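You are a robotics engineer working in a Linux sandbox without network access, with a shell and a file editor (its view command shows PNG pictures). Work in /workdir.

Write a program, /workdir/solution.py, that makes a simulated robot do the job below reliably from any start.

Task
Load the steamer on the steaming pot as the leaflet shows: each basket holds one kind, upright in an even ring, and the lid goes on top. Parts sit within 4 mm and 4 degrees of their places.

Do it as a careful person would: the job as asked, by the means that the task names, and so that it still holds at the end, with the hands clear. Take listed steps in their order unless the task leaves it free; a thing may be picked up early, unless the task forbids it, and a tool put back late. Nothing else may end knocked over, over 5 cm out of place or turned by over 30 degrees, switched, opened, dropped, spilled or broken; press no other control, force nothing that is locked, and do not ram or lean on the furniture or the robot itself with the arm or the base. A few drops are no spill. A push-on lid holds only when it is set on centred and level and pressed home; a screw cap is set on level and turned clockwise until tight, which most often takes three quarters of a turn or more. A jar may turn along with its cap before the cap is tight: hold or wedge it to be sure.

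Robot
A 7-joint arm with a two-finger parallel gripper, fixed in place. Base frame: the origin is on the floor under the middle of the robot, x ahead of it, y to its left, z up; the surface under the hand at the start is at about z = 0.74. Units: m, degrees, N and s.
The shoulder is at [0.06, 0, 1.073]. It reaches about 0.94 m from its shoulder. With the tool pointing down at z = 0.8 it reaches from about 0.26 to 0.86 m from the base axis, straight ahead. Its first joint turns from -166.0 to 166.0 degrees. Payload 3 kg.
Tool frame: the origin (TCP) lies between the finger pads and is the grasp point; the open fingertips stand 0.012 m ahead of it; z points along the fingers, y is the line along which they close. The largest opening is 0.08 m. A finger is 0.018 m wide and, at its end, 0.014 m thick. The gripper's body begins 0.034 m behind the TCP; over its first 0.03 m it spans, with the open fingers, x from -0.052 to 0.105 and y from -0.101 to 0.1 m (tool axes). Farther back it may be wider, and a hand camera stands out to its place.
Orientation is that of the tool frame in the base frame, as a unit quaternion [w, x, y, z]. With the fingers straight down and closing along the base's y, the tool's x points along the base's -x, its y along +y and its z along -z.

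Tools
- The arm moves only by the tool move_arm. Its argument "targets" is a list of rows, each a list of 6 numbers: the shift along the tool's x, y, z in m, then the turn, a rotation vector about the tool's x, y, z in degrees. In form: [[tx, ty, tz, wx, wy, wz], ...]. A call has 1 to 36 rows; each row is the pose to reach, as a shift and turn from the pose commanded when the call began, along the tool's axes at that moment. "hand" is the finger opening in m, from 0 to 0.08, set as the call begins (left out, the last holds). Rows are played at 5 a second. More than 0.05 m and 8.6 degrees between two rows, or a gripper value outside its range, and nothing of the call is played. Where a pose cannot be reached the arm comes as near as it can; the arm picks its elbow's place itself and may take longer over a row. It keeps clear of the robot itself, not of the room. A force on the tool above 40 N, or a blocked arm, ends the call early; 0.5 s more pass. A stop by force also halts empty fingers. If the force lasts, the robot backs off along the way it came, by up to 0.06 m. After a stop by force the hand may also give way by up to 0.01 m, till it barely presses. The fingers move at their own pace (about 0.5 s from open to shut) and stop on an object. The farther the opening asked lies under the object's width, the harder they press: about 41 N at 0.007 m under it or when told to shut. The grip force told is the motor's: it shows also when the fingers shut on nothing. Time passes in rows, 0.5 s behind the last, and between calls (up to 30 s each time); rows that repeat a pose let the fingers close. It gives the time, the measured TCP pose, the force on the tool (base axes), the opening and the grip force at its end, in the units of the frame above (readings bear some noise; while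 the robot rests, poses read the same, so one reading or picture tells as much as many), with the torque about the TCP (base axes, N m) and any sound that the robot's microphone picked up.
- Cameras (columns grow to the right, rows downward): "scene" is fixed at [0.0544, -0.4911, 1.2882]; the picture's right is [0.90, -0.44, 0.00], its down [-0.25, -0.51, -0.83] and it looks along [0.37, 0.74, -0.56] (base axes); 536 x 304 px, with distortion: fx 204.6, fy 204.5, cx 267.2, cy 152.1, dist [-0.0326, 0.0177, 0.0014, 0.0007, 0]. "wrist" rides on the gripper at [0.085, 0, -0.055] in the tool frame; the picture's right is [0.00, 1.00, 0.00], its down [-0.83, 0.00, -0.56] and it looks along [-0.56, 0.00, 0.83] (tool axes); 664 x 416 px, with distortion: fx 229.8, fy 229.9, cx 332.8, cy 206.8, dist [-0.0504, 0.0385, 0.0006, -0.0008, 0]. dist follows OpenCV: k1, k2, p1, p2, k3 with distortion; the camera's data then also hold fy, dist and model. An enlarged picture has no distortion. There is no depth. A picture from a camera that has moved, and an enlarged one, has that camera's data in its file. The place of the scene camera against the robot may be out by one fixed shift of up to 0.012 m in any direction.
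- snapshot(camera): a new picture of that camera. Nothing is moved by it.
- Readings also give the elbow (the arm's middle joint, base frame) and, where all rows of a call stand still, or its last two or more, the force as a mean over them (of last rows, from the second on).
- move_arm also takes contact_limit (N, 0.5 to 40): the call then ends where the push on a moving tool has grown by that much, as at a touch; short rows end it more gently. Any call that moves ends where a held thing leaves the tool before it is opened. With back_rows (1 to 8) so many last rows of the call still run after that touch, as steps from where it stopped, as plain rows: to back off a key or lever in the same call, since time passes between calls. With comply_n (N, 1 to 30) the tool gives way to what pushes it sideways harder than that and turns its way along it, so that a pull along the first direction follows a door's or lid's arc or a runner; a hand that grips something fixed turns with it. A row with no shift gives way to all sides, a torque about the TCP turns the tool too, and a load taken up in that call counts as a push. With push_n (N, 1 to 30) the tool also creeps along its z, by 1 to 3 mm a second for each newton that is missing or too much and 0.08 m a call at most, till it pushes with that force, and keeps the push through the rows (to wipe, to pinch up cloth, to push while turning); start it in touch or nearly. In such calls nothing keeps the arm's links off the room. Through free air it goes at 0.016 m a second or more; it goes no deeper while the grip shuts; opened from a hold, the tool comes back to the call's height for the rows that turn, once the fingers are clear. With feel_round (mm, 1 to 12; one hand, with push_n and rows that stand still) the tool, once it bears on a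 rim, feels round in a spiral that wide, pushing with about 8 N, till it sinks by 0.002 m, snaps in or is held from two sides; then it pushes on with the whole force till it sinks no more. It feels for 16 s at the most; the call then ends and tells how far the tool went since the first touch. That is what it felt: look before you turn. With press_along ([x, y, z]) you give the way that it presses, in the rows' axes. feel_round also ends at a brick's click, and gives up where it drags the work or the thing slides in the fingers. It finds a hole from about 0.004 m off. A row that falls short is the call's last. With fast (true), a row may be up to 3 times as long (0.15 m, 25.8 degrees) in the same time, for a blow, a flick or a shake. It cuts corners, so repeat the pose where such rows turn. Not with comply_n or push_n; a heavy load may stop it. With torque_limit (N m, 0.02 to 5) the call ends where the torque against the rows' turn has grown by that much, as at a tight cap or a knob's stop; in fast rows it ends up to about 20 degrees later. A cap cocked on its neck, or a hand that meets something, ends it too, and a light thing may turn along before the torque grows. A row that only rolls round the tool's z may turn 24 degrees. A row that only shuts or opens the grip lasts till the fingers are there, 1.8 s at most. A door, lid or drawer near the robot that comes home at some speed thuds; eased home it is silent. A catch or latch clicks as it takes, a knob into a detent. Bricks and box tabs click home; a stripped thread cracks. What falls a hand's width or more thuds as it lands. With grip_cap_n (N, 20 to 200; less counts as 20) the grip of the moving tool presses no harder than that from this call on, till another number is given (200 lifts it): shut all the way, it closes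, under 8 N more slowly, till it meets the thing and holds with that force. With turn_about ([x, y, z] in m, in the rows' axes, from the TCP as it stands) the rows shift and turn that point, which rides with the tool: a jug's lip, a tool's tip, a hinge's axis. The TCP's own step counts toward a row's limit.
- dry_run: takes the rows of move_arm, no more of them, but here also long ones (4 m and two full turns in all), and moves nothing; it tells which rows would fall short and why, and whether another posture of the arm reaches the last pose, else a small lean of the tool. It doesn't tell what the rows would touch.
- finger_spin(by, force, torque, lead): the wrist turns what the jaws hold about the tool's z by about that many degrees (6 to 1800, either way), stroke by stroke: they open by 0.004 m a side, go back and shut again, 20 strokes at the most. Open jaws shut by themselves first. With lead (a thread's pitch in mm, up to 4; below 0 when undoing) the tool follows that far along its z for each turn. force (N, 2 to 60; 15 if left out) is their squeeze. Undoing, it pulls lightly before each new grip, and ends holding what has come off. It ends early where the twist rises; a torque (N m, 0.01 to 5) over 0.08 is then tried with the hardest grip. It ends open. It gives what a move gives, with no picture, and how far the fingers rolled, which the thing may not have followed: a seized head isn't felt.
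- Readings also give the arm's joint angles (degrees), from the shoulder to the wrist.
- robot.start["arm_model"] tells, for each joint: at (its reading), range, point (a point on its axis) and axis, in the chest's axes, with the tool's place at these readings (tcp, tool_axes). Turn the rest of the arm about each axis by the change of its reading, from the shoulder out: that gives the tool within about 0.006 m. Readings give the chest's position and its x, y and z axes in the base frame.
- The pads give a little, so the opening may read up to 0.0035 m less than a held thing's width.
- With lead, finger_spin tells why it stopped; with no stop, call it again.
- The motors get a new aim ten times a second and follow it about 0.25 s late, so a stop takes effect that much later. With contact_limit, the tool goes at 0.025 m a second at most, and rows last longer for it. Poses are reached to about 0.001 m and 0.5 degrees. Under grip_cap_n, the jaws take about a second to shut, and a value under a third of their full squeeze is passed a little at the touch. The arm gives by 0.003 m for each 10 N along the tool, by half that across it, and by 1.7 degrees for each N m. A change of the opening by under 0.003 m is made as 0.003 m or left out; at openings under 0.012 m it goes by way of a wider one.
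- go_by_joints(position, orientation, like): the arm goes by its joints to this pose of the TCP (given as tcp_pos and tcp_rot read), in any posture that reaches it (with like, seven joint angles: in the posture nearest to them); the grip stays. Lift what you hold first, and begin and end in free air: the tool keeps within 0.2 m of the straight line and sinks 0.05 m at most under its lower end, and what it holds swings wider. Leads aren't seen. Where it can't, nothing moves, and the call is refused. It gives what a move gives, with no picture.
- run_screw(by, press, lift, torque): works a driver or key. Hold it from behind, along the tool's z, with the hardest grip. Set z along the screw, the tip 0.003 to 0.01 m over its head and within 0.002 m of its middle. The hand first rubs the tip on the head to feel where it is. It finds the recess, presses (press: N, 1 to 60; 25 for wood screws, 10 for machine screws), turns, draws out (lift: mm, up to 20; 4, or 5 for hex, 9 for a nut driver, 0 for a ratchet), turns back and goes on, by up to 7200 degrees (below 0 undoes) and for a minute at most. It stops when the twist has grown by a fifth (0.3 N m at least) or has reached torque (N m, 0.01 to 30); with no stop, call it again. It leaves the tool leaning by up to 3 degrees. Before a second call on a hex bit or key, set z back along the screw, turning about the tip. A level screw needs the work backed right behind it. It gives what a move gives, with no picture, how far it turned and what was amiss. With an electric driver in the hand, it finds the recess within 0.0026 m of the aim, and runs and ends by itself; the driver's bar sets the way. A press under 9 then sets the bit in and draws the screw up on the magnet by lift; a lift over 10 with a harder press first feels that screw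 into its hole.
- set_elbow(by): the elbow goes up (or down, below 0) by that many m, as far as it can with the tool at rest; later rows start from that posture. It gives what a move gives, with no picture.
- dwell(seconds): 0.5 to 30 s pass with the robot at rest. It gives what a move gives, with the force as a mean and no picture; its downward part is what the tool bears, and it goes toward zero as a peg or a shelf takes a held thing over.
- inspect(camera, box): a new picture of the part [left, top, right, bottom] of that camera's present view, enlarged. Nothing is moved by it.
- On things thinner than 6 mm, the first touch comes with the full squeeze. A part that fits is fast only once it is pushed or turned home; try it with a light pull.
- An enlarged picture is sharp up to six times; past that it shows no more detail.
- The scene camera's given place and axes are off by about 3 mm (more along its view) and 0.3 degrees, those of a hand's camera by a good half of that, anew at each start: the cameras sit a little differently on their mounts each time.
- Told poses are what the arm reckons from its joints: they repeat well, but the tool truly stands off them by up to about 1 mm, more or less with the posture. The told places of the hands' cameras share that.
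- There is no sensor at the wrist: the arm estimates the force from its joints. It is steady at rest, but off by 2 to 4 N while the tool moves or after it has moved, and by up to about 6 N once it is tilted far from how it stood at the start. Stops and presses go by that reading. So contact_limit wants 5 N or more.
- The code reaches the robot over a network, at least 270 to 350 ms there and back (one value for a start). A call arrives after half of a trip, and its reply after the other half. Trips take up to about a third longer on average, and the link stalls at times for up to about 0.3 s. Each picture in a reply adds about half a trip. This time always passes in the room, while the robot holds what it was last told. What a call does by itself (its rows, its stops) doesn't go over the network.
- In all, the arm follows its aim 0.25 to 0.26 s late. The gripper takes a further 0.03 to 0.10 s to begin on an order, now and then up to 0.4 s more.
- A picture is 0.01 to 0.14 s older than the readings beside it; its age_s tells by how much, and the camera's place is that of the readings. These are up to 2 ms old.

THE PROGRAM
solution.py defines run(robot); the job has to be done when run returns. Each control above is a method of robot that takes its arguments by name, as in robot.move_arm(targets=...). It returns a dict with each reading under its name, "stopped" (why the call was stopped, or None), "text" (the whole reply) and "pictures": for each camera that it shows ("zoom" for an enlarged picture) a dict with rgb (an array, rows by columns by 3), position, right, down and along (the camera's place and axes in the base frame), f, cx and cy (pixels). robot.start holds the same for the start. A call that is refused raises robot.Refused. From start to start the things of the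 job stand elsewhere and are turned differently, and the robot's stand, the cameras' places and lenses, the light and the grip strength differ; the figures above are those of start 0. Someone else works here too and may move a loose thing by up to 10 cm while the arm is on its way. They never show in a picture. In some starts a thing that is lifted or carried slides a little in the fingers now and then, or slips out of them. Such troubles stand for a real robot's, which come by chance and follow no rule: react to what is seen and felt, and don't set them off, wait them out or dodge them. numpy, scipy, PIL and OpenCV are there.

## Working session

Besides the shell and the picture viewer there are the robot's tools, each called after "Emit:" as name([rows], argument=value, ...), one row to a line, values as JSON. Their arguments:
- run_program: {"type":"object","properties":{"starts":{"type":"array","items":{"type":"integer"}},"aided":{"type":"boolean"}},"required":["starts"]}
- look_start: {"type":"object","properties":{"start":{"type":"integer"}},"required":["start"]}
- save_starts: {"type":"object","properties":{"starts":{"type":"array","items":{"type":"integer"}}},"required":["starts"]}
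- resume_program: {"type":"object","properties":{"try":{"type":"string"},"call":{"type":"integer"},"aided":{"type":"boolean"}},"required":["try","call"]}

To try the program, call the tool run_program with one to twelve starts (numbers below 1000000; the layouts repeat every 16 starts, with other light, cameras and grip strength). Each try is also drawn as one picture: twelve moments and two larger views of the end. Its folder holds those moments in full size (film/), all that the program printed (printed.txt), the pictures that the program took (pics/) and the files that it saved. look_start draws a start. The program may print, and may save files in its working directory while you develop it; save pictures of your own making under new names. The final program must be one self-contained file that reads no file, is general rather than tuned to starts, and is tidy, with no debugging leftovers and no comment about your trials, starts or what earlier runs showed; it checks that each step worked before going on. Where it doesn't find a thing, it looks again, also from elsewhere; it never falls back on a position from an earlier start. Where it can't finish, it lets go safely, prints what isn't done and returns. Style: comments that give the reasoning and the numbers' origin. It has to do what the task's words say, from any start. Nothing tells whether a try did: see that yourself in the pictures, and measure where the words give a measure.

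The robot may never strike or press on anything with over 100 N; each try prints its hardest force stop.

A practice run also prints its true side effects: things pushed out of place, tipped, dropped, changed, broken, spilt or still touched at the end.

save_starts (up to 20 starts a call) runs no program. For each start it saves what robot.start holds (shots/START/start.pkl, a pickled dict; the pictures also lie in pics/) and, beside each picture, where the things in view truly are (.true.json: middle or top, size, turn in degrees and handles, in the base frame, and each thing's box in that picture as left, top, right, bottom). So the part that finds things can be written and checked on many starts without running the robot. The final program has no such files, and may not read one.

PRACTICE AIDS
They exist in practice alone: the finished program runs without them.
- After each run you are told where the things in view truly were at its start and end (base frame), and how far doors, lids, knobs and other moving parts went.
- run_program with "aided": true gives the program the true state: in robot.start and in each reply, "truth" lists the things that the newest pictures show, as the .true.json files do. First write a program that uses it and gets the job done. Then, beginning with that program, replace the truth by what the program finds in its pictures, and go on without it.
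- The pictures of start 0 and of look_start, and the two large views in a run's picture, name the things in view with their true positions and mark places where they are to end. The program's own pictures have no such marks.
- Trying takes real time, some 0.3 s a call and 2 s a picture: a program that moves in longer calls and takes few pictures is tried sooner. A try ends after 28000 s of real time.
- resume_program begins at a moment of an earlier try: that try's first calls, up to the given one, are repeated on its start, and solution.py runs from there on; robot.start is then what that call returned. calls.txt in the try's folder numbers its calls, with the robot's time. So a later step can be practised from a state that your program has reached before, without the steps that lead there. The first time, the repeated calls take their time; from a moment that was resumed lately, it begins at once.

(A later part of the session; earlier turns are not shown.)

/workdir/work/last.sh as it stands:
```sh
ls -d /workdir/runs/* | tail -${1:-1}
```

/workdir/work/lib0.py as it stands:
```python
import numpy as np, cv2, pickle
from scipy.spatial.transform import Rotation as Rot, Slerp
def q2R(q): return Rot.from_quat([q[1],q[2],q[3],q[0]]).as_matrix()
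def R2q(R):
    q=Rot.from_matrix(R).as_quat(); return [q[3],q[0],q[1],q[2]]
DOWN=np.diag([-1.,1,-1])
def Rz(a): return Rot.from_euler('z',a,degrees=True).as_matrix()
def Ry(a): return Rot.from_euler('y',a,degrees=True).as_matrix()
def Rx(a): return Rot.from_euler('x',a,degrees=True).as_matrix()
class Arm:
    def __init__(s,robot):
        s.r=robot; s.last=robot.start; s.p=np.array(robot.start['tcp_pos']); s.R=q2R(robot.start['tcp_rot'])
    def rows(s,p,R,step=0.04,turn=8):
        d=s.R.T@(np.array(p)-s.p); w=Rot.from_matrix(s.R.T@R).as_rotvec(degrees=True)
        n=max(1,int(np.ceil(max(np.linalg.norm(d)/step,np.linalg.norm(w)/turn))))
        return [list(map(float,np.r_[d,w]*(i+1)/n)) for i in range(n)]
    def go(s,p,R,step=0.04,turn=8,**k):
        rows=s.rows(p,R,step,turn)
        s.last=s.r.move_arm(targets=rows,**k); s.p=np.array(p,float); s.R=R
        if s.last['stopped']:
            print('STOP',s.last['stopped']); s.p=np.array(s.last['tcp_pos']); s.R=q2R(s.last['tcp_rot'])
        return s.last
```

Emit:
run_program(starts=[4,6], aided=true)

```text
start 4: the program crashed; ended at 105 s after 59 calls; force stops 0; side effects: none; picture: runs/007_start4/film.png
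truly, at the start (base frame, m): steaming pot middle [0.321, 0.399, 0.77], turned -46.0 degrees; bamboo basket middle [0.243, 0.593, 0.768], turned -48.0 degrees; white bun middle [0.48, 0.275, 0.766], turned -102.0 degrees; white bun middle [0.41, 0.057, 0.756], turned -23.0 degrees; white bun middle [0.261, 0.219, 0.756], turned -43.0 degrees; white bun middle [0.37, 0.112, 0.756], turned -57.0 degrees; bamboo basket middle [0.181, 0.852, 0.768], turned 25.0 degrees; round green dumpling middle [0.62, 0.252, 0.764], turned 94.0 degrees; round green dumpling middle [0.556, 0.318, 0.764], turned 80.0 degrees; round green dumpling middle [0.358, 0.192, 0.764], turned -138.0 degrees; round green dumpling middle [0.182, 0.324, 0.754], turned -52.0 degrees; bamboo basket middle [0.075, 0.482, 0.768], turned 34.0 degrees; open yellow dumpling middle [0.673, 0.434, 0.755], turned 30.0 degrees; open yellow dumpling middle [0.452, 0.108, 0.765], turned -50.0 degrees; open yellow dumpling middle [0.543, 0.184, 0.765], turned 170.0 degrees; open yellow dumpling middle [0.313, 0.141, 0.755], turned 67.0 degrees
truly, at the end (base frame, m): steaming pot middle [0.321, 0.399, 0.77], turned -46.0 degrees; bamboo basket middle [0.243, 0.593, 0.768], turned -48.0 degrees; white bun middle [0.48, 0.275, 0.766], turned -102.0 degrees; white bun middle [0.41, 0.057, 0.756], turned -23.0 degrees; white bun middle [0.261, 0.219, 0.756], turned -43.0 degrees; white bun middle [0.37, 0.112, 0.756], turned -57.0 degrees; bamboo basket middle [0.181, 0.852, 0.768], turned 25.0 degrees; round green dumpling middle [0.62, 0.252, 0.764], turned 94.0 degrees; round green dumpling middle [0.556, 0.318, 0.764], turned 80.0 degrees; round green dumpling middle [0.358, 0.192, 0.764], turned -138.0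 degrees; round green dumpling middle [0.182, 0.324, 0.754], turned -52.0 degrees; bamboo basket middle [0.075, 0.482, 0.768], turned 34.0 degrees; open yellow dumpling middle [0.673, 0.434, 0.755], turned 30.0 degrees; open yellow dumpling middle [0.452, 0.108, 0.765], turned -50.0 degrees; open yellow dumpling middle [0.543, 0.184, 0.765], turned 170.0 degrees; open yellow dumpling middle [0.313, 0.141, 0.755], turned 67.0 degrees
s z of: [0.0, -240.0]
chest position: [-0.0002, -0.0001, 1.0729]
chest axes: [[1.0, 0.0, 0.0], [0.0, 1.0, 0.0], [0.0, 0.0, 1.0]]
[0.279 0.162 0.87 ] -31 0 [-7.8, -31.7, 61.4, 173.8, 53.6, 35.0, 30.3] [-0.061, 0.0899, 1.3629]
[0.279 0.162 0.84 ] -31 0 [-16.6, -25.7, 73.4, 173.7, 61.9, 28.2, 27.0] [-0.028, 0.109, 1.3681]
STOP time: 103.9
tcp_pos: [0.2786, 0.1615, 0.8457]
tcp_rot: [-0.001, 0.265, 0.964, -0.001]
force: [-1.6, -0.4, 0.4]
wrist_torque: [0.08, -0.12, 0.04]
finger_gap: 0.0801
grip_force: 0.0
joint angles: [-15.7, -28.8, 72.7, 173.7, 62.7, 31.3, 26.6]
elbow: [-0.0439, 0.111, 1.362]
out of reach, approached as far as the arm can: row 1 (row 1: the arm would meet the robot's body; short by 0.009 m and 0.0 degrees)
joints allow a turn about the tool's z of: [0.0, -230.0]
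chest position: [-0.0002, -0.0001, 1.0729]
chest axes: [[1.0, 0.0, 0.0], [0.0, 1.0, 0.0], [0.0, 0.0, 1.0]]
[0.279 0.162 0.87 ] -31 0 [-15.7, -28.8, 72.7, 173.7, 62.7, 31.3, 26.6] [-0.0439, 0.111, 1.362]
STOP time: 105.0
tcp_pos: [0.2801, 0.16, 0.847]
tcp_rot: [-0.001, 0.232, 0.973, 0.0]
force: [-1.5, -0.1, -0.5]
wrist_torque: [0.05, -0.03, 0.03]
finger_gap: 0.0801
grip_force: 0.0
joint angles: [-15.9, -29.7, 72.6, 173.7, 62.9, 32.2, 22.3]
elbow: [-0.048, 0.113, 1.36]
out of reach, approached as far as the arm can: row 1 (row 1: the arm would meet the robot's body; short by 0.002 m and 4.0 degrees)
joints allow a turn about the tool's z of: [0.0, -230.0]
chest position: [-0.0002, -0.0001, 1.0729]
chest axes: [[1.0, 0.0, 0.0], [0.0, 1.0, 0.0], [0.0, 0.0, 1.0]]
[0.312 0.101 0.87 ] 89 0 [-15.9, -29.7, 72.6, 173.7, 62.9, 32.2, 22.3] [-0.048, 0.113, 1.36]
Traceback (most recent call last):
  File "solution.py", line 88, in run
    go([a.p[0],a.p[1],max(a.p[2],0.87)],state['yaw']); go([p[0],p[1],0.87],az+rel); go(p,az+rel); zoom(t['name'],c,0.04)
                                                                                    ~~^^^^^^^^^^
  File "solution.py", line 44, in go
    r=robot.move_arm(targets=rows,**k); a.p,a.R=Q[-1]
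Refused: row 1 steps farther than a row can; nothing moved

start 6: the program ran to its end; ended at 112 s after 61 calls; force stops 0; side effects: none; picture: runs/007_start6/film.png
truly, at the start (base frame, m): steaming pot middle [0.461, 0.425, 0.77], turned -46.0 degrees; bamboo basket middle [0.364, 0.612, 0.768], turned -45.0 degrees; white bun middle [0.757, 0.427, 0.756], turned 63.0 degrees; white bun middle [0.622, 0.193, 0.766], turned 75.0 degrees; white bun middle [0.433, 0.173, 0.756], turned 60.0 degrees; white bun middle [0.332, 0.325, 0.756], turned -114.0 degrees; bamboo basket middle [0.23, 0.746, 0.768], turned -5.0 degrees; round green dumpling middle [0.672, 0.105, 0.764], turned 130.0 degrees; round green dumpling middle [0.551, 0.226, 0.764], turned -179.0 degrees; round green dumpling middle [0.488, 0.13, 0.754], turned 76.0 degrees; round green dumpling middle [0.851, 0.329, 0.754], turned 141.0 degrees; bamboo basket middle [0.249, 0.468, 0.768], turned 45.0 degrees; open yellow dumpling middle [0.537, 0.371, 0.755], turned -135.0 degrees; open yellow dumpling middle [0.498, 0.26, 0.765], turned 54.0 degrees; open yellow dumpling middle [0.356, 0.218, 0.755], turned 150.0 degrees; open yellow dumpling middle [0.454, 0.235, 0.765], turned 60.0 degrees
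truly, at the end (base frame, m): steaming pot middle [0.461, 0.425, 0.77], turned -46.0 degrees; bamboo basket middle [0.364, 0.612, 0.768], turned -45.0 degrees; white bun middle [0.757, 0.427, 0.756], turned 63.0 degrees; white bun middle [0.622, 0.193, 0.766], turned 75.0 degrees; white bun middle [0.433, 0.173, 0.756], turned 60.0 degrees; white bun middle [0.332, 0.325, 0.756], turned -114.0 degrees; bamboo basket middle [0.23, 0.746, 0.768], turned -5.0 degrees; round green dumpling middle [0.672, 0.105, 0.764], turned 130.0 degrees; round green dumpling middle [0.551, 0.226, 0.764], turned -179.0 degrees; round green dumpling middle [0.488, 0.13, 0.754], turned 76.0 degrees; round green dumpling middle [0.851, 0.329, 0.754], turned 141.0 degrees; bamboo basket middle [0.249, 0.468, 0.768], turned 45.0 degrees; open yellow dumpling middle [0.537, 0.371, 0.755], turned -135.0 degrees; open yellow dumpling middle [0.498, 0.26, 0.765], turned 54.0 degrees; open yellow dumpling middle [0.356, 0.218, 0.755], turned 150.0 degrees; open yellow dumpling middle [0.454, 0.235, 0.765], turned 60.0 degrees
 -8.6, 32.7, 136.0, 5.0, 61.2, -4.0] [0.0521, 0.049, 1.396]
[0.226 0.412 1.1  ] 8 0 [28.9, -23.8, 35.5, 134.4, 15.0, 66.0, 48.1] [-0.0208, 0.0102, 1.3892]
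[0.226 0.412 1.1  ] 8 0 [28.9, -23.8, 35.4, 134.4, 14.9, 66.0, 48.0] [-0.0208, 0.0102, 1.3892]
[0.4   0.196 0.87 ] -35 0 [4.7, -2.4, 25.7, 157.7, 3.2, 24.6, 62.4] [0.1178, 0.041, 1.392]
[0.4   0.196 0.841] -35 0 [4.2, 3.8, 24.8, 157.5, -4.3, 19.2, 67.8] [0.1528, 0.0411, 1.3831]
[0.4   0.196 0.87 ] -35 0 [4.6, -2.5, 26.0, 157.6, 3.0, 24.6, 62.6] [0.1169, 0.0409, 1.3921]
[0.429 0.133 0.87 ] 85 0 [4.9, -2.2, 15.2, 157.6, 1.7, 24.6, -66.4] [0.125, 0.027, 1.392]
[0.429 0.133 0.841] 85 0 [4.5, 3.6, 14.7, 157.4, -2.4, 19.3, -63.2] [0.1571, 0.0292, 1.3829]
[0.429 0.133 0.87 ] 85 0 [4.8, -2.4, 15.4, 157.6, 1.8, 24.7, -66.1] [0.1239, 0.0268, 1.392]
[0.518 0.249 0.87 ] -35 0 [19.8, 14.9, 8.4, 133.0, -4.2, 32.7, 67.0] [0.206, 0.0658, 1.3568]
[0.518 0.249 0.849] -35 0 [20.1, 17.6, 8.0, 133.0, -5.0, 29.9, 67.3] [0.2191, 0.0701, 1.3501]
[0.518 0.249 0.87 ] -35 0 [19.8, 14.8, 8.4, 133.1, -4.1, 32.6, 66.7] [0.2059, 0.0661, 1.3578]
[0.547 0.186 0.87 ] 85 0 [-3.1, 16.1, 23.3, 132.9, -11.8, 33.1, -55.6] [0.222, 0.0238, 1.356]
[0.547 0.186 0.849] 85 0 [-2.1, 19.0, 21.9, 132.7, -14.1, 30.6, -53.8] [0.236, 0.0239, 1.3471]
[0.547 0.186 0.87 ] 85 0 [-3.0, 16.0, 23.3, 132.9, -11.8, 33.1, -55.4] [0.2219, 0.024, 1.3558]
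[0.5   0.386 0.87 ] -22 0 [31.9, 23.2, 9.4, 119.8, -6.0, 37.5, 67.5] [0.2219, 0.1171, 1.331]
[0.5   0.386 0.84 ] -22 0 [32.3, 26.7, 8.9, 119.5, -6.9, 34.2, 67.8] [0.235, 0.1261, 1.3189]
[0.5   0.386 0.87 ] -22 0 [31.9, 23.1, 9.5, 119.8, -5.9, 37.5, 67.2] [0.2221, 0.117, 1.3323]
[0.542 0.331 0.87 ] 98 0 [6.7, 26.0, 28.2, 118.9, -19.2, 39.6, -50.4] [0.2581, 0.063, 1.3251]
[0.542 0.331 0.84 ] 98 0 [6.9, 29.9, 27.5, 118.6, -22.9, 36.8, -47.9] [0.275, 0.0651, 1.3111]
[0.542 0.331 0.87 ] 98 0 [5.5, 26.3, 29.5, 119.0, -20.3, 39.7, -49.6] [0.2601, 0.0601, 1.3242]
[0.419 0.255 0.87 ] -29 0 [19.1, 4.3, 15.9, 149.0, -2.3, 26.9, 66.3] [0.15, 0.0549, 1.382]
[0.419 0.255 0.85 ] -29 0 [19.3, 7.7, 15.1, 148.9, -4.7, 23.8, 67.7] [0.167, 0.061, 1.375]
[0.419 0.255 0.87 ] -29 0 [19.1, 4.3, 15.9, 149.0, -2.3, 26.9, 66.0] [0.15, 0.055, 1.3819]
[0.455 0.195 0.87 ] 91 0 [6.7, 4.4, 19.1, 148.9, -2.7, 27.1, -62.7] [0.1578, 0.039, 1.382]
[0.455 0.195 0.85 ] 91 0 [7.1, 7.8, 18.2, 148.8, -5.6, 23.9, -60.4] [0.1769, 0.04, 1.375]
[0.455 0.195 1.   ] 91 0 [7.7, -13.6, 18.6, 144.3, 6.0, 48.8, -68.8] [0.0581, 0.0258, 1.399]
real 58.872145652770996
```

```bash
cd /workdir; ls runs; for r in $(sh work/last.sh 2); do ls $r; head -8 $r/printed.txt; grep -c STOP $r/printed.txt; tail -1 $r/printed.txt; done
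```

```text
002_start1
003_start1
004_start1
005_start1
006_start1
007_start4
007_start6
calls.txt
film
film.png
pics
printed.txt
solution.py
[0.196 0.363 1.12 ] 0 0 [66.1, -30.4, 2.8, 141.3, 1.6, 69.0, 68.0] [0.02, -0.0791, 1.3871]
[0.406 0.412 1.137] 50 -22 [60.8, 11.3, -12.1, 91.8, 1.8, 99.2, -1.9] [0.144, 0.1151, 1.3671]
[0.598 0.    1.137] 0 -22 [34.7, 13.8, -39.3, 91.9, 6.7, 99.4, -5.7] [0.203, 0.035, 1.365]
[ 0.406 -0.412  1.137] -50 -22 [0.9, 19.6, -60.2, 91.4, 13.4, 100.9, -11.0] [0.206, -0.0692, 1.357]
[0.291 0.419 0.978] -33 -10 [59.6, -4.4, -0.9, 138.8, 13.7, 46.1, 82.2] [0.0911, 0.0491, 1.3941]
[0.301 0.369 0.978] 57 -10 [58.8, -5.6, -1.9, 138.1, -0.2, 57.5, 0.0] [0.0887, 0.0431, 1.3962]
[0.351 0.379 0.978] 147 -10 [58.1, -4.4, -3.0, 138.8, -14.3, 46.2, -82.1] [0.0939, 0.0472, 1.3939]
[0.341 0.429 0.978] 237 -10 [61.7, -2.5, -5.0, 139.7, -0.3, 32.9, -180.2] [0.0991, 0.0571, 1.392]
3
Refused: row 1 steps farther than a row can; nothing moved
calls.txt
film
film.png
log.pkl
pics
printed.txt
solution.py
[0.474 0.045 1.12 ] 0 0 [6.2, -25.2, 0.0, 137.2, 0.0, 67.8, 6.3] [0.0011, -0.0061, 1.3942]
[0.406 0.412 1.137] 50 -22 [29.8, 11.8, 22.7, 92.0, -3.5, 99.1, 3.1] [0.1652, 0.0969, 1.3672]
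[0.598 0.    1.137] 0 -22 [1.2, 11.2, -1.4, 91.7, 0.3, 99.3, -0.5] [0.202, 0.0009, 1.3672]
[ 0.406 -0.412  1.137] -50 -22 [-27.3, 12.1, -25.5, 91.9, 4.1, 99.2, -3.4] [0.1669, -0.095, 1.3662]
[0.435 0.45  0.978] -43 -10 [31.8, 12.8, 16.6, 117.3, 8.4, 50.5, 86.2] [0.173, 0.098, 1.3639]
[0.436 0.399 0.978] 47 -10 [24.9, 12.2, 22.7, 116.4, -4.9, 62.3, 3.4] [0.175, 0.0879, 1.3661]
[0.487 0.4   0.978] 137 -10 [18.2, 14.0, 28.7, 116.8, -21.4, 52.7, -77.7] [0.1871, 0.083, 1.3621]
[0.486 0.451 0.978] 227 -10 [5.1, 18.9, 43.3, 117.2, -20.2, 40.2, -166.6] [0.214, 0.071, 1.3521]
0
real 58.872145652770996
```

```bash
cd /workdir; cat > work/show.py <<'E'
import cv2,numpy as np
def sheet(ims,cols,w,path='/workdir/work/a.png',rgb=True):
    out=[]
    for im in ims:
        h=int(w*415/664); x=cv2.resize(im,(w,h),interpolation=cv2.INTER_AREA if im.shape[1]>w else cv2.INTER_CUBIC) if abs(im.shape[1]/im.shape[0]-1.6)<.3 else cv2.resize(im,(w,w)); out.append(x)
    while len(out)%cols: out.append(np.zeros_like(out[0]))
    m=np.vstack([np.hstack(out[i:i+cols]) for i in range(0,len(out),cols)])
    cv2.imwrite(path,m[:,:,::-1] if rgb else m)
E
python3 - <<'E'
import pickle,sys; sys.path.insert(0,'work')
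from show import *
L=pickle.load(open('runs/007_start6/log.pkl','rb'))
print([(i,l['tag'][:8],int(l['pic']['f'])) for i,l in enumerate(L)])
sheet([L[i]['pic']['rgb'] for i in (0,1,3,4,7,8)],2,664)
sheet([l['pic']['rgb'] for l in L[13:]],4,332,'work/b.png')
E
```

```text
[(0, 'survey', 229), (1, 'survey', 229), (2, 'survey', 229), (3, 'pot', 545), (4, 'pot', 544), (5, 'pot', 544), (6, 'pot', 545), (7, 'basket', 678), (8, 'wide', 229), (9, 'basket', 742), (10, 'wide', 229), (11, 'basket', 680), (12, 'wide', 229), (13, 'white bu', 958), (14, 'white bu', 957), (15, 'round gr', 959), (16, 'round gr', 956), (17, 'open yel', 959), (18, 'open yel', 958), (19, 'open yel', 958), (20, 'open yel', 958)]
```

View /workdir/work/a.png

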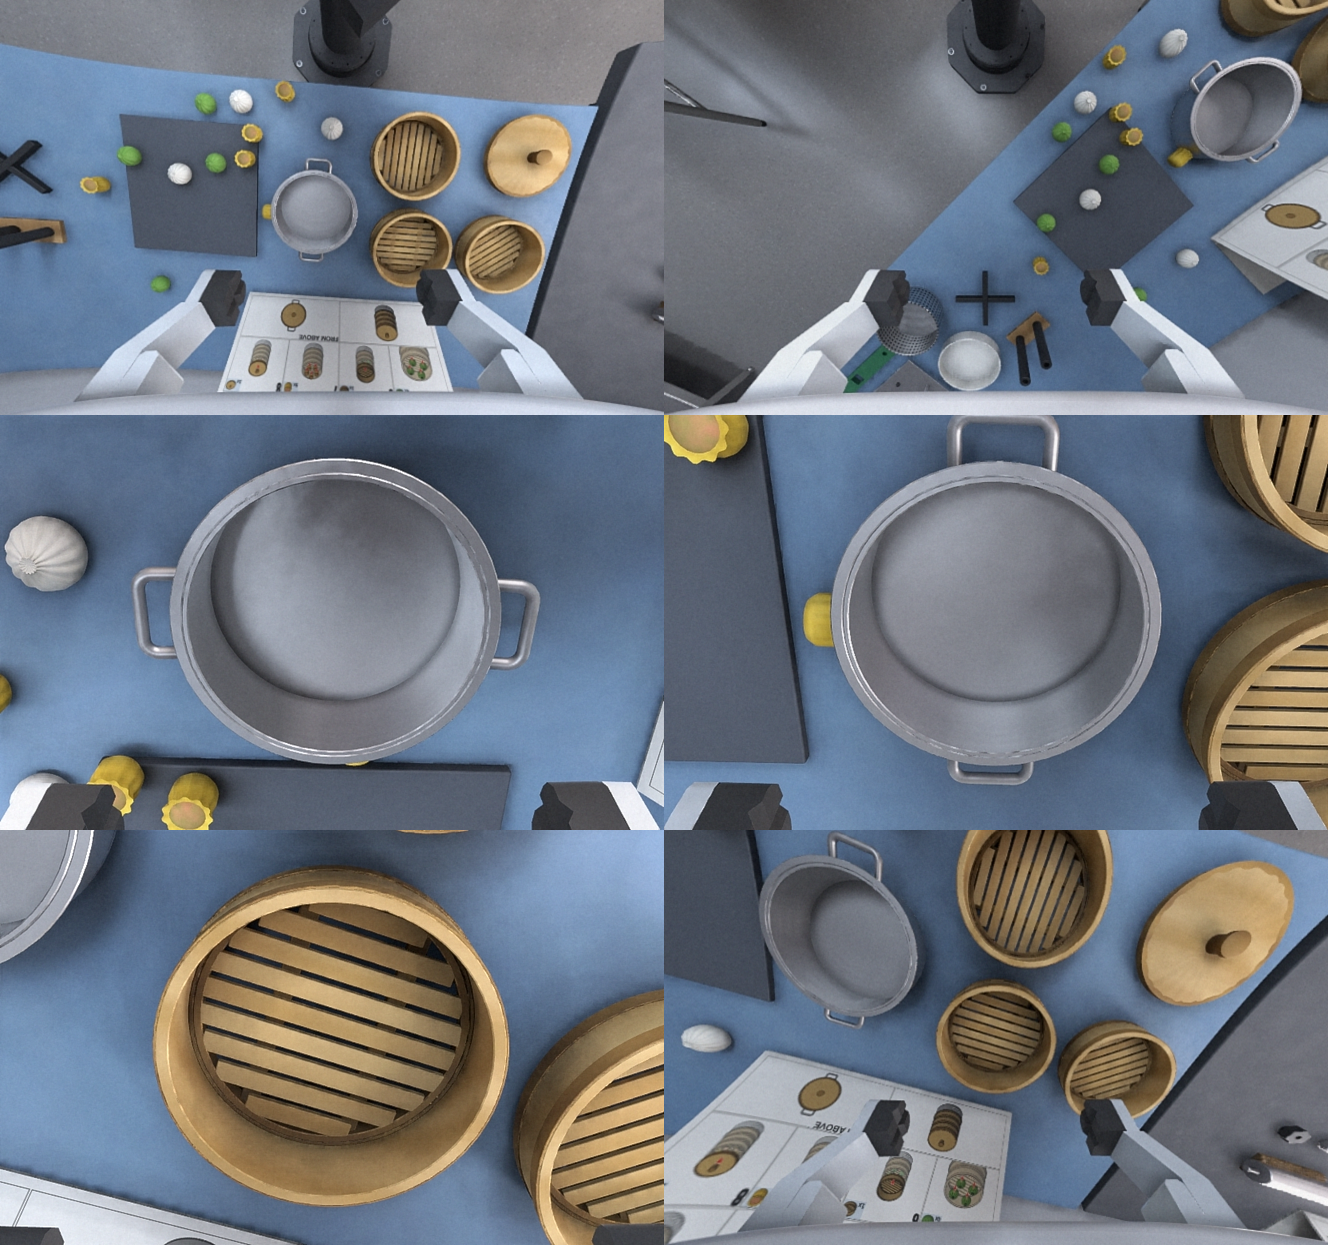

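View /workdir/work/b.png

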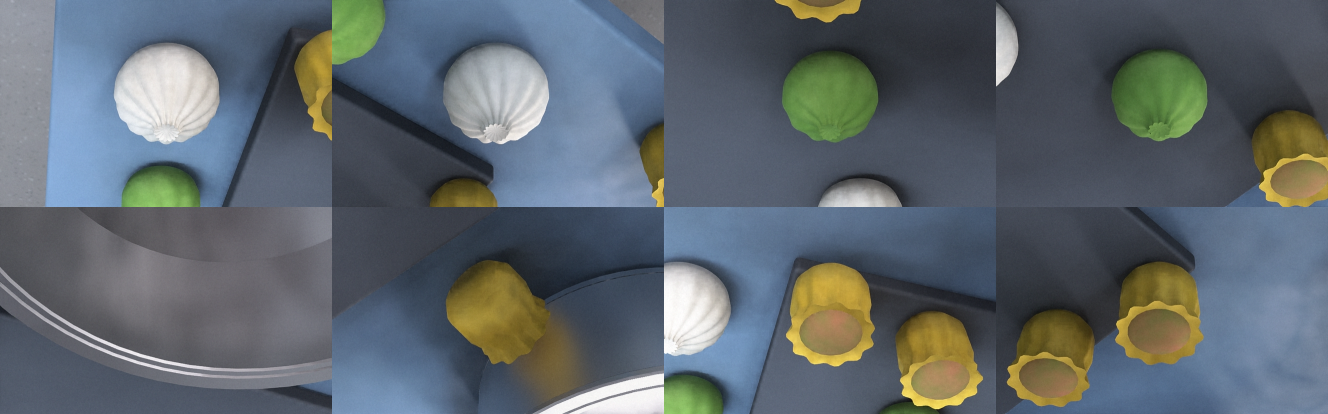

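```bash
cd /workdir; cat > work/vis0.py <<'E'
import numpy as np, cv2, json, pickle
class Pic:
    def __init__(s,p):
        s.rgb=np.asarray(p['rgb']); s.o=np.array(p['position'],float); A=np.array([p['right'],p['down'],p['along']],float)
        u,_,v=np.linalg.svd(A); s.A=u@v; s.f=p['f']; s.fy=p.get('fy',s.f); s.c=np.array([p['cx'],p['cy']]); s.k=np.array(p['dist']) if 'dist' in p else np.zeros(5)
    def px(s,P):
        d=(np.asarray(P)-s.o)@s.A.T; x,y=d[...,0]/d[...,2],d[...,1]/d[...,2]; r=x*x+y*y; k=s.k
        g=1+r*(k[0]+r*(k[1]+r*k[4]))
        return np.stack([s.c[0]+s.f*(x*g+2*k[2]*x*y+k[3]*(r+2*x*x)),s.c[1]+s.fy*(y*g+k[2]*(r+2*y*y)+2*k[3]*x*y)],-1)
    def ray(s,uv):
        uv=np.asarray(uv,float); K=np.array([[s.f,0,s.c[0]],[0,s.fy,s.c[1]],[0,0,1]])
        n=cv2.undistortPointsIter(uv.reshape(-1,1,2),K,s.k,None,None,(3,30,1e-9)).reshape(-1,2)
        d=np.c_[n,np.ones(len(n))]@s.A; return (d/np.linalg.norm(d,axis=1)[:,None]).reshape(uv.shape[:-1]+(3,))
    def hit(s,uv,z):
        d=s.ray(uv); return s.o+d*((z-s.o[2])/d[...,2:])
    def samp(s,P):
        uv=s.px(P).astype(np.float32); return cv2.remap(s.rgb.astype(np.float32),uv[...,0],uv[...,1],cv2.INTER_LINEAR)
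def load(path):
    p=json.load(open(path.replace('.png','.json'))); p['rgb']=cv2.imread(path)[:,:,::-1].copy(); return Pic(p)
E
python3 - <<'E'
import sys; sys.path.insert(0,'work')
from vis0 import *
from lib0 import q2R
L=pickle.load(open('runs/007_start6/log.pkl','rb'))
# polar unwraps
def polar(p,c,z,r0,r1):
    r=np.arange(r0,r1,0.0002); a=np.radians(np.arange(0,360,0.55))
    P=np.stack([c[0]+r[:,None]*np.cos(a),c[1]+r[:,None]*np.sin(a),z+0*r[:,None]*a],-1); im=p.samp(P).astype(np.uint8).copy()
    for m in range(int(r0*1000),int(r1*1000),5):
        y=int(round((m/1000-r0)/0.0002)); im[y,:12]=(255,0,0); cv2.putText(im,str(m),(12,y+4),0,.35,(255,255,0))
    return im
rows=[np.hstack([polar(Pic(L[i]['pic']),(0.461,0.425),0.80,0.065,0.09) for i in ii]) for ii in ((3,4),(5,6))]
rows.append(np.hstack([polar(Pic(L[7]['pic']),(0.364,0.612),0.796,0.06,0.085),polar(Pic(L[11]['pic']),(0.249,0.468),0.796,0.06,0.085)]))
# finger outline on the plane x=+0.009 of the tool
l=L[1]; p=Pic(l['pic']); R=q2R(l['rot']); t=np.array(l['tcp'])
y=np.arange(0.02,0.0855,0.0001); z=np.arange(0.02,-0.045,-0.0001)
F=[]
for x0 in (0.009,):
    P=t+np.stack([x0+0*z[:,None]*y,y+0*z[:,None],z[:,None]+0*y],-1)@R.T; im=p.samp(P).astype(np.uint8).copy()
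    for m in range(20,86,10): im[:,min(654,(m-20)*10)]=(255,0,0); cv2.putText(im,str(m),((m-20)*10+2,12),0,.4,(255,255,0))
    for m in range(20,-45,-10): im[(20-m)*10]=(255,0,0); cv2.putText(im,str(m),(2,(20-m)*10+24),0,.4,(255,255,0))
    F.append(im[:650,:655])
p=load('runs/006_start1/pics/105_wrist.png')
x=np.arange(-.1,.1,0.000305)[:655]
P=np.stack([0.36+x[:650,None]+0*x,0.46+x+0*x[:650,None],0.76+0*x*x[:650,None]],-1); F.append(p.samp(P).astype(np.uint8))
rows.append(np.hstack(F))
cv2.imwrite('work/a.png',np.vstack([r[:,:1310] for r in rows])[:,:,::-1])
E
```

```text
(no output)
```

View /workdir/work/a.png

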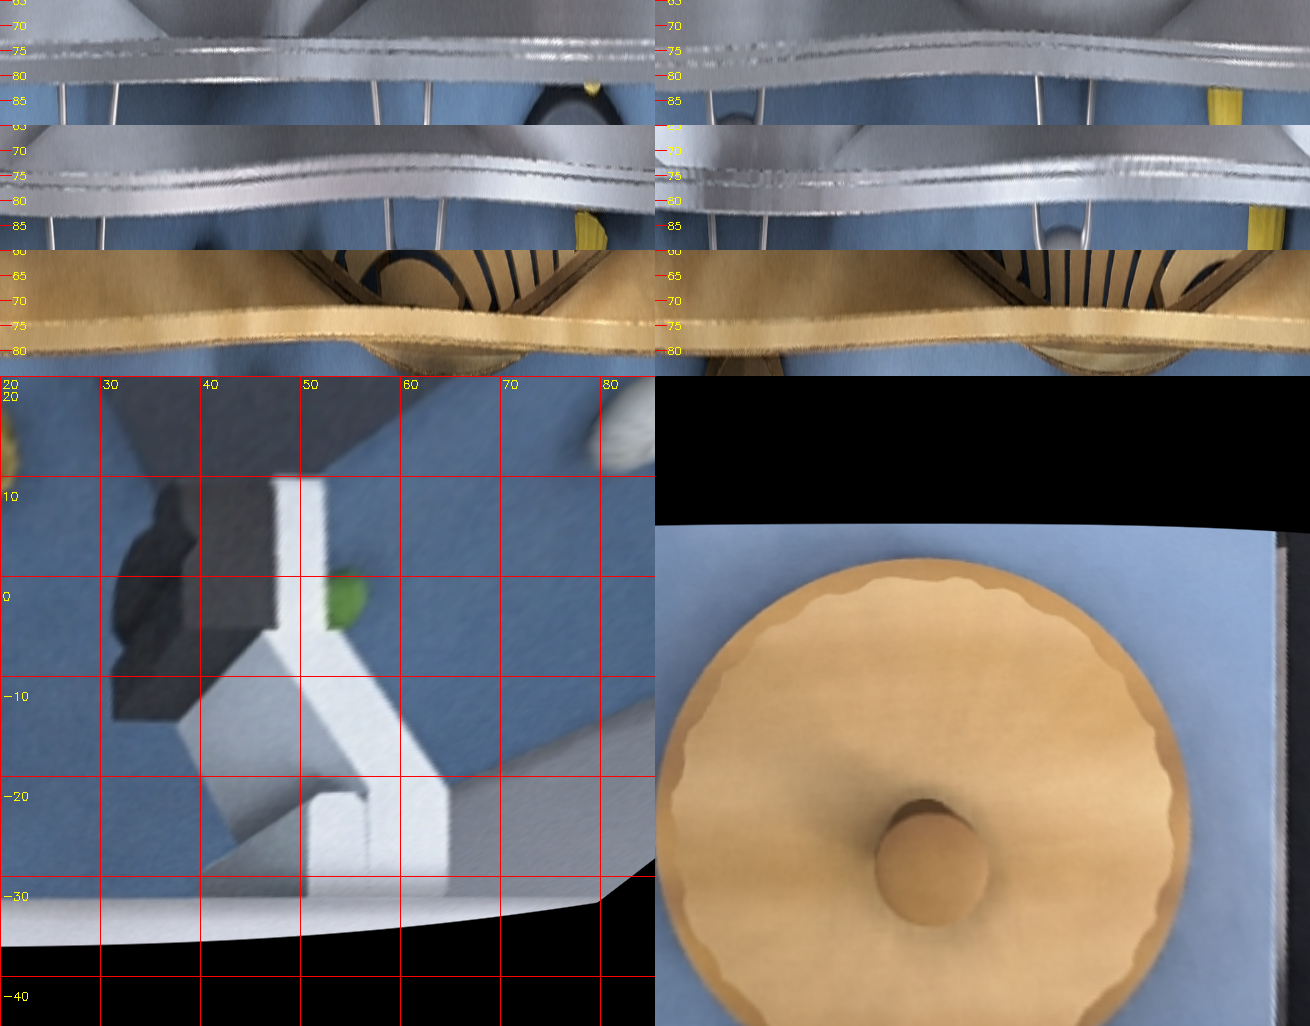

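```bash
cd /workdir; cat work/lib0.py > solution.py; cat >> solution.py <<'E'
def proj(pic,P):
    d=np.array(P)-pic['position']; x,y,z=d@pic['right'],d@pic['down'],d@pic['along']
    return pic['cx']+pic['f']*x/z, pic['cy']+pic['f']*y/z
def run(robot):
    a=Arm(robot); log=[]
    Z=[[0]*6]
    sc=robot.start['pictures']['scene']
    def zoom(P,h,tag):
        u,v=proj(sc,P); r=robot.inspect(camera='scene',box=[max(0,u-h*1.76),max(0,v-h),min(535,u+h*1.76),min(303,v+h)])
        log.append(dict(tag=tag,pic=r['pictures']['zoom'],truth=r['truth'],tcp=a.last['tcp_pos'],rot=a.last['tcp_rot'])); return r
    def show(tag,r): print(tag,r['time'],r['tcp_pos'],'F',r['force'],'gap',r['finger_gap'],'grip',r['grip_force'],(r['stopped'] or '')[:30], [l for l in r['text'].split('\n') if 'sound' in l or 'heard' in l])
    def find(n,p):
        r=robot.snapshot(camera='scene')
        return min([t for t in r['truth'] if n in t['name']],key=lambda t:np.linalg.norm(np.array(t['centre'][:2])-p[:2]))
    for rows in ([[-0.1,0,0,0,0,0]],[[-0.1,0,0,0,0,0],[-0.6,0,0,0,0,0],[0,0,0,0,0,200]]):
        r=robot.dry_run(targets=rows); print({k:v for k,v in r.items() if k!='truth'})
    h=np.array([sc['along'][0],sc['along'][1],0]); h/=np.linalg.norm(h); yaw=np.degrees(np.arctan2(h[1],h[0]))
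    S=sc['position']+0.2*h-[0,0,0.012]; RS=Rz(yaw-180+0)@DOWN; RS=Rz(yaw)@DOWN
    print(S,yaw)
    B=np.array([0.397,0.231])
    for name,p,w,off in [('white',[0.493,-0.269,0.766],0.037,[0.041,0]),('green',[0.387,-0.323,0.765],0.034,[-0.041,0]),('yellow',[0.554,-0.262,0.766],0.028,[0,0.041])]:
        R=Rz(0 if name!='yellow' else 90)@DOWN
        p=np.array(p)
        a.go([a.p[0],a.p[1],0.9],a.R)
        a.go(p+[0,0,0.13],R,hand=0.055)
        p[:2]=find(name,p)['centre'][:2]
        a.go(p+[0,0,0.05],R)
        r=a.go(p,R,step=0.02)
        r=robot.move_arm(targets=Z,hand=w); show(name,r)
        a.go(p+[0,0,0.2],R); a.go(S,RS); zoom(S,25,name)
        if name=='white':
            a.go(S+0.15*h-[0,0,0.17],Rz(90)@RS); zoom(a.p+[0,0,0.08],75,'hand')
        a.go([0.5,-0.2,1.0],R); a.go([*(B+off),0.9],R); a.go([*(B+off),0.785],R,step=0.03)
        r=a.go([*(B+off),0.7705],R,step=0.01); show('over floor',r)
        r=robot.move_arm(targets=Z,hand=w+0.009); show('open',r)
        a.go(a.p+[0,0,0.1],R); print(find(name,B+off))
    a.go([0.42,0.43,0.95],DOWN,hand=0.06)
    r=robot.set_elbow(by=0.1); print(r['joint angles'])
    for yaw2,tl in [(0,0),(100,0),(200,-15)]:
        R=Rz(yaw2)@Ry(-tl)@DOWN; c=np.array([0.395,0.443,0.76])
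        a.go(c-0.24*(R@[-.56,0,.83])-R@[0.085,0,-0.055],R); r=robot.inspect(camera='wrist',box=[232,107,432,307])
        log.append(dict(tag='lid',pic=r['pictures']['zoom'],truth=r['truth'],tcp=a.last['tcp_pos'],rot=a.last['tcp_rot']))
    a.go([0.42,0.43,0.95],Rz(90)@DOWN); a.go([0.395,0.443,0.85],Rz(30)@DOWN)
    r=a.go([0.395,0.443,0.782],a.R,step=0.01); show('knob',r)
    r=robot.move_arm(targets=Z,hand=0.0); show('knob',r)
    r=robot.snapshot(camera='wrist'); log.append(dict(tag='held',pic=r['pictures']['wrist'],truth=r['truth'],tcp=a.last['tcp_pos'],rot=a.last['tcp_rot']))
    a.go([0.42,0.43,1.0],a.R); a.go([0.5,-0.2,1.1],RS); a.go(S+0.05*h+[0,0,0.005],RS); zoom(a.p-[0,0,0.02],42,'lidside')
    a.go([0.5,-0.2,1.1],RS); a.go([*B,0.9],DOWN); a.go([*B,0.85],DOWN)
    r=a.go([*B,0.81],DOWN,step=0.004,contact_limit=6); show('lid set',r)
    r=robot.move_arm(targets=Z,hand=0.05); a.go(a.p+[0,0,0.1],DOWN)
    pickle.dump(log,open('log.pkl','wb'))
E
```

```text
(no output)
```

Emit:
run_program(starts=[1], aided=true)

```text
start 1: the program ran to its end; ended at 143 s after 75 calls; force stops 0; side effects: none; picture: runs/008_start1/film.png
truly, at the start (base frame, m): steaming pot middle [0.555, 0.018, 0.77], turned -96.0 degrees; bamboo basket middle [0.622, 0.224, 0.768], turned -85.0 degrees; white bun middle [0.493, -0.269, 0.766], turned -13.0 degrees; white bun middle [0.325, -0.076, 0.756], turned 165.0 degrees; white bun middle [0.394, 0.087, 0.756], turned -113.0 degrees; white bun middle [0.711, -0.193, 0.756], turned 13.0 degrees; bamboo basket middle [0.618, 0.438, 0.768], turned -22.0 degrees; round green dumpling middle [0.387, -0.323, 0.764], turned 129.0 degrees; round green dumpling middle [0.4, -0.088, 0.76], turned -12.0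 degrees; round green dumpling middle [0.326, -0.143, 0.754], turned -106.0 degrees; round green dumpling middle [0.378, -0.243, 0.764], turned -9.0 degrees; bamboo basket middle [0.397, 0.231, 0.768], turned -9.0 degrees; open yellow dumpling middle [0.348, -0.451, 0.755], turned -154.0 degrees; open yellow dumpling middle [0.478, -0.436, 0.755], turned -162.0 degrees; open yellow dumpling middle [0.554, -0.262, 0.765], turned 27.0 degrees; open yellow dumpling middle [0.696, -0.274, 0.755], turned -153.0 degrees
truly, at the end (base frame, m): steaming pot middle [0.555, 0.018, 0.77], turned -96.0 degrees; bamboo basket middle [0.622, 0.224, 0.768], turned -85.0 degrees; white bun middle [0.325, -0.076, 0.756], turned 165.0 degrees; white bun middle [0.394, 0.087, 0.756], turned -113.0 degrees; white bun middle [0.711, -0.193, 0.756], turned 13.0 degrees; bamboo basket middle [0.618, 0.438, 0.768], turned -22.0 degrees; round green dumpling middle [0.4, -0.089, 0.76], turned -12.0 degrees; round green dumpling middle [0.326, -0.143, 0.754], turned -106.0 degrees; round green dumpling middle [0.378, -0.243, 0.764], turned -9.0 degrees; bamboo basket middle [0.397, 0.232, 0.768], turned -9.0 degrees; open yellow dumpling middle [0.348, -0.451, 0.755], turned -154.0 degrees; open yellow dumpling middle [0.478, -0.436, 0.755], turned -162.0 degrees; open yellow dumpling middle [0.696, -0.274, 0.755], turned -153.0 degrees; open yellow dumpling middle [0.577, -0.337, 0.765], turned 18.0 degrees; bamboo lid middle [0.397, 0.231, 0.817], turned -116.0 degrees
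{'stopped': None, 'text': 'every row is in reach', 'every row is in reach': '', 'pictures': {}}
{'stopped': None, 'text': 'would fall short: row 2, 3 (row 2: the arm is stretched; short by 0.15 m and 0.0 degrees; another posture of the arm reaches the last pose)', 'would fall short': 'row 2, 3 (row 2: the arm is stretched; short by 0.15 m and 0.0 degrees; another posture of the arm reaches the last pose)', 'pictures': {}}
[ 0.40831212 -0.55803011  1.2757    ] 26.03049500382352
white 10.1 [0.4932, -0.269, 0.766] F [0.8, -0.2, 0.5] gap 0.0378 grip 2.0  []
over floor 31.5 [0.4379, 0.2311, 0.7708] F [0.5, -0.5, 0.1] gap 0.0378 grip 1.7  []
open 32.8 [0.4379, 0.231, 0.7707] F [0.5, -0.5, 0.4] gap 0.0456 grip 0.0  []
{'name': 'white bun', 'centre': [0.437, 0.231, 0.768], 'size': [0.042, 0.042, 0.032], 'yaw': -14.0, 'tilt': 0, 'foot_top_z': [0.752, 0.784]}
green 44.7 [0.3869, -0.3227, 0.7653] F [1.4, -0.9, 0.0] gap 0.0346 grip 2.6  []
over floor 60.1 [0.3557, 0.2312, 0.7709] F [1.2, -2.9, -0.3] gap 0.0346 grip 1.4  []
open 61.4 [0.3555, 0.231, 0.7706] F [0.9, -3.2, -0.1] gap 0.0424 grip 0.1  []
{'name': 'round green dumpling', 'centre': [0.355, 0.231, 0.766], 'size': [0.038, 0.038, 0.029], 'yaw': 129.0, 'tilt': 0, 'foot_top_z': [0.752, 0.781]}
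yellow 73.6 [0.5537, -0.2622, 0.7665] F [1.4, -0.1, 0.6] gap 0.0286 grip 1.7  []
over floor 90.7 [0.3969, 0.2719, 0.7704] F [1.2, -0.5, -0.7] gap 0.0286 grip 1.7  []
open 92.0 [0.3969, 0.272, 0.7704] F [0.9, -0.6, -0.5] gap 0.0367 grip 0.0  []
{'name': 'open yellow dumpling', 'centre': [0.396, 0.271, 0.767], 'size': [0.031, 0.031, 0.031], 'yaw': 27.0, 'tilt': 0, 'foot_top_z': [0.752, 0.783]}
[64.8, 11.3, -14.9, 123.8, 4.2, 45.2, 47.0]
knob 117.4 [0.3951, 0.4435, 0.7839] F [-1.0, -1.2, 6.1] gap 0.0597 grip 0.1  []
knob 118.9 [0.3953, 0.4437, 0.785] F [-0.1, -1.4, 6.8] gap 0.0278 grip 24.9  []
STOP stopped in row 6: the force on the tool changed by as much as was asked; the commanded pose now lies on the row's line, as far along as the tool got
lid set 139.5 [0.3967, 0.2312, 0.8328] F [1.3, 0.8, 1.9] gap 0.0278 grip 25.2 stopped in row 6: the force on []
```

```bash
cd /workdir; r=$(sh work/last.sh); echo $r; head -c 1800 $r/printed.txt; python3 - <<E
import pickle,sys; sys.path.insert(0,'work')
from show import *
L=pickle.load(open('$r/log.pkl','rb'))
print([(i,l['tag'][:8],int(l['pic']['f'])) for i,l in enumerate(L)])
sheet([L[i]['pic']['rgb'] for i in (0,2,3,1,7,8)],2,664)
E
```

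```text
/workdir/runs/008_start1
{'stopped': None, 'text': 'every row is in reach', 'every row is in reach': '', 'pictures': {}}
{'stopped': None, 'text': 'would fall short: row 2, 3 (row 2: the arm is stretched; short by 0.15 m and 0.0 degrees; another posture of the arm reaches the last pose)', 'would fall short': 'row 2, 3 (row 2: the arm is stretched; short by 0.15 m and 0.0 degrees; another posture of the arm reaches the last pose)', 'pictures': {}}
[ 0.40831212 -0.55803011  1.2757    ] 26.03049500382352
white 10.1 [0.4932, -0.269, 0.766] F [0.8, -0.2, 0.5] gap 0.0378 grip 2.0  []
over floor 31.5 [0.4379, 0.2311, 0.7708] F [0.5, -0.5, 0.1] gap 0.0378 grip 1.7  []
open 32.8 [0.4379, 0.231, 0.7707] F [0.5, -0.5, 0.4] gap 0.0456 grip 0.0  []
{'name': 'white bun', 'centre': [0.437, 0.231, 0.768], 'size': [0.042, 0.042, 0.032], 'yaw': -14.0, 'tilt': 0, 'foot_top_z': [0.752, 0.784]}
green 44.7 [0.3869, -0.3227, 0.7653] F [1.4, -0.9, 0.0] gap 0.0346 grip 2.6  []
over floor 60.1 [0.3557, 0.2312, 0.7709] F [1.2, -2.9, -0.3] gap 0.0346 grip 1.4  []
open 61.4 [0.3555, 0.231, 0.7706] F [0.9, -3.2, -0.1] gap 0.0424 grip 0.1  []
{'name': 'round green dumpling', 'centre': [0.355, 0.231, 0.766], 'size': [0.038, 0.038, 0.029], 'yaw': 129.0, 'tilt': 0, 'foot_top_z': [0.752, 0.781]}
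yellow 73.6 [0.5537, -0.2622, 0.7665] F [1.4, -0.1, 0.6] gap 0.0286 grip 1.7  []
over floor 90.7 [0.3969, 0.2719, 0.7704] F [1.2, -0.5, -0.7] gap 0.0286 grip 1.7  []
open 92.0 [0.3969, 0.272, 0.7704] F [0.9, -0.6, -0.5] gap 0.0367 grip 0.0  []
{'name': 'open yellow dumpling', 'centre': [0.396, 0.271, 0.767], 'size': [0.031, 0.031, 0.031], 'yaw': 27.0, 'tilt': 0, 'foot_top_z': [0.752, 0.783]}
[64.8, 11.3, -14.9, 123.8, 4.2, 45.2, 47.0]
knob 117.4 [0.3951, 0.4435, 0.7839] F [-1.0, -1.2, 6.1] gap 0.0597 grip 0.1  []
knob 118.9 [0.3953, 0.44[(0, 'white', 1000), (1, 'hand', 337), (2, 'green', 1000), (3, 'yellow', 1000), (4, 'lid', 470), (5, 'lid', 470), (6, 'lid', 470), (7, 'held', 229), (8, 'lidside', 597)]
```

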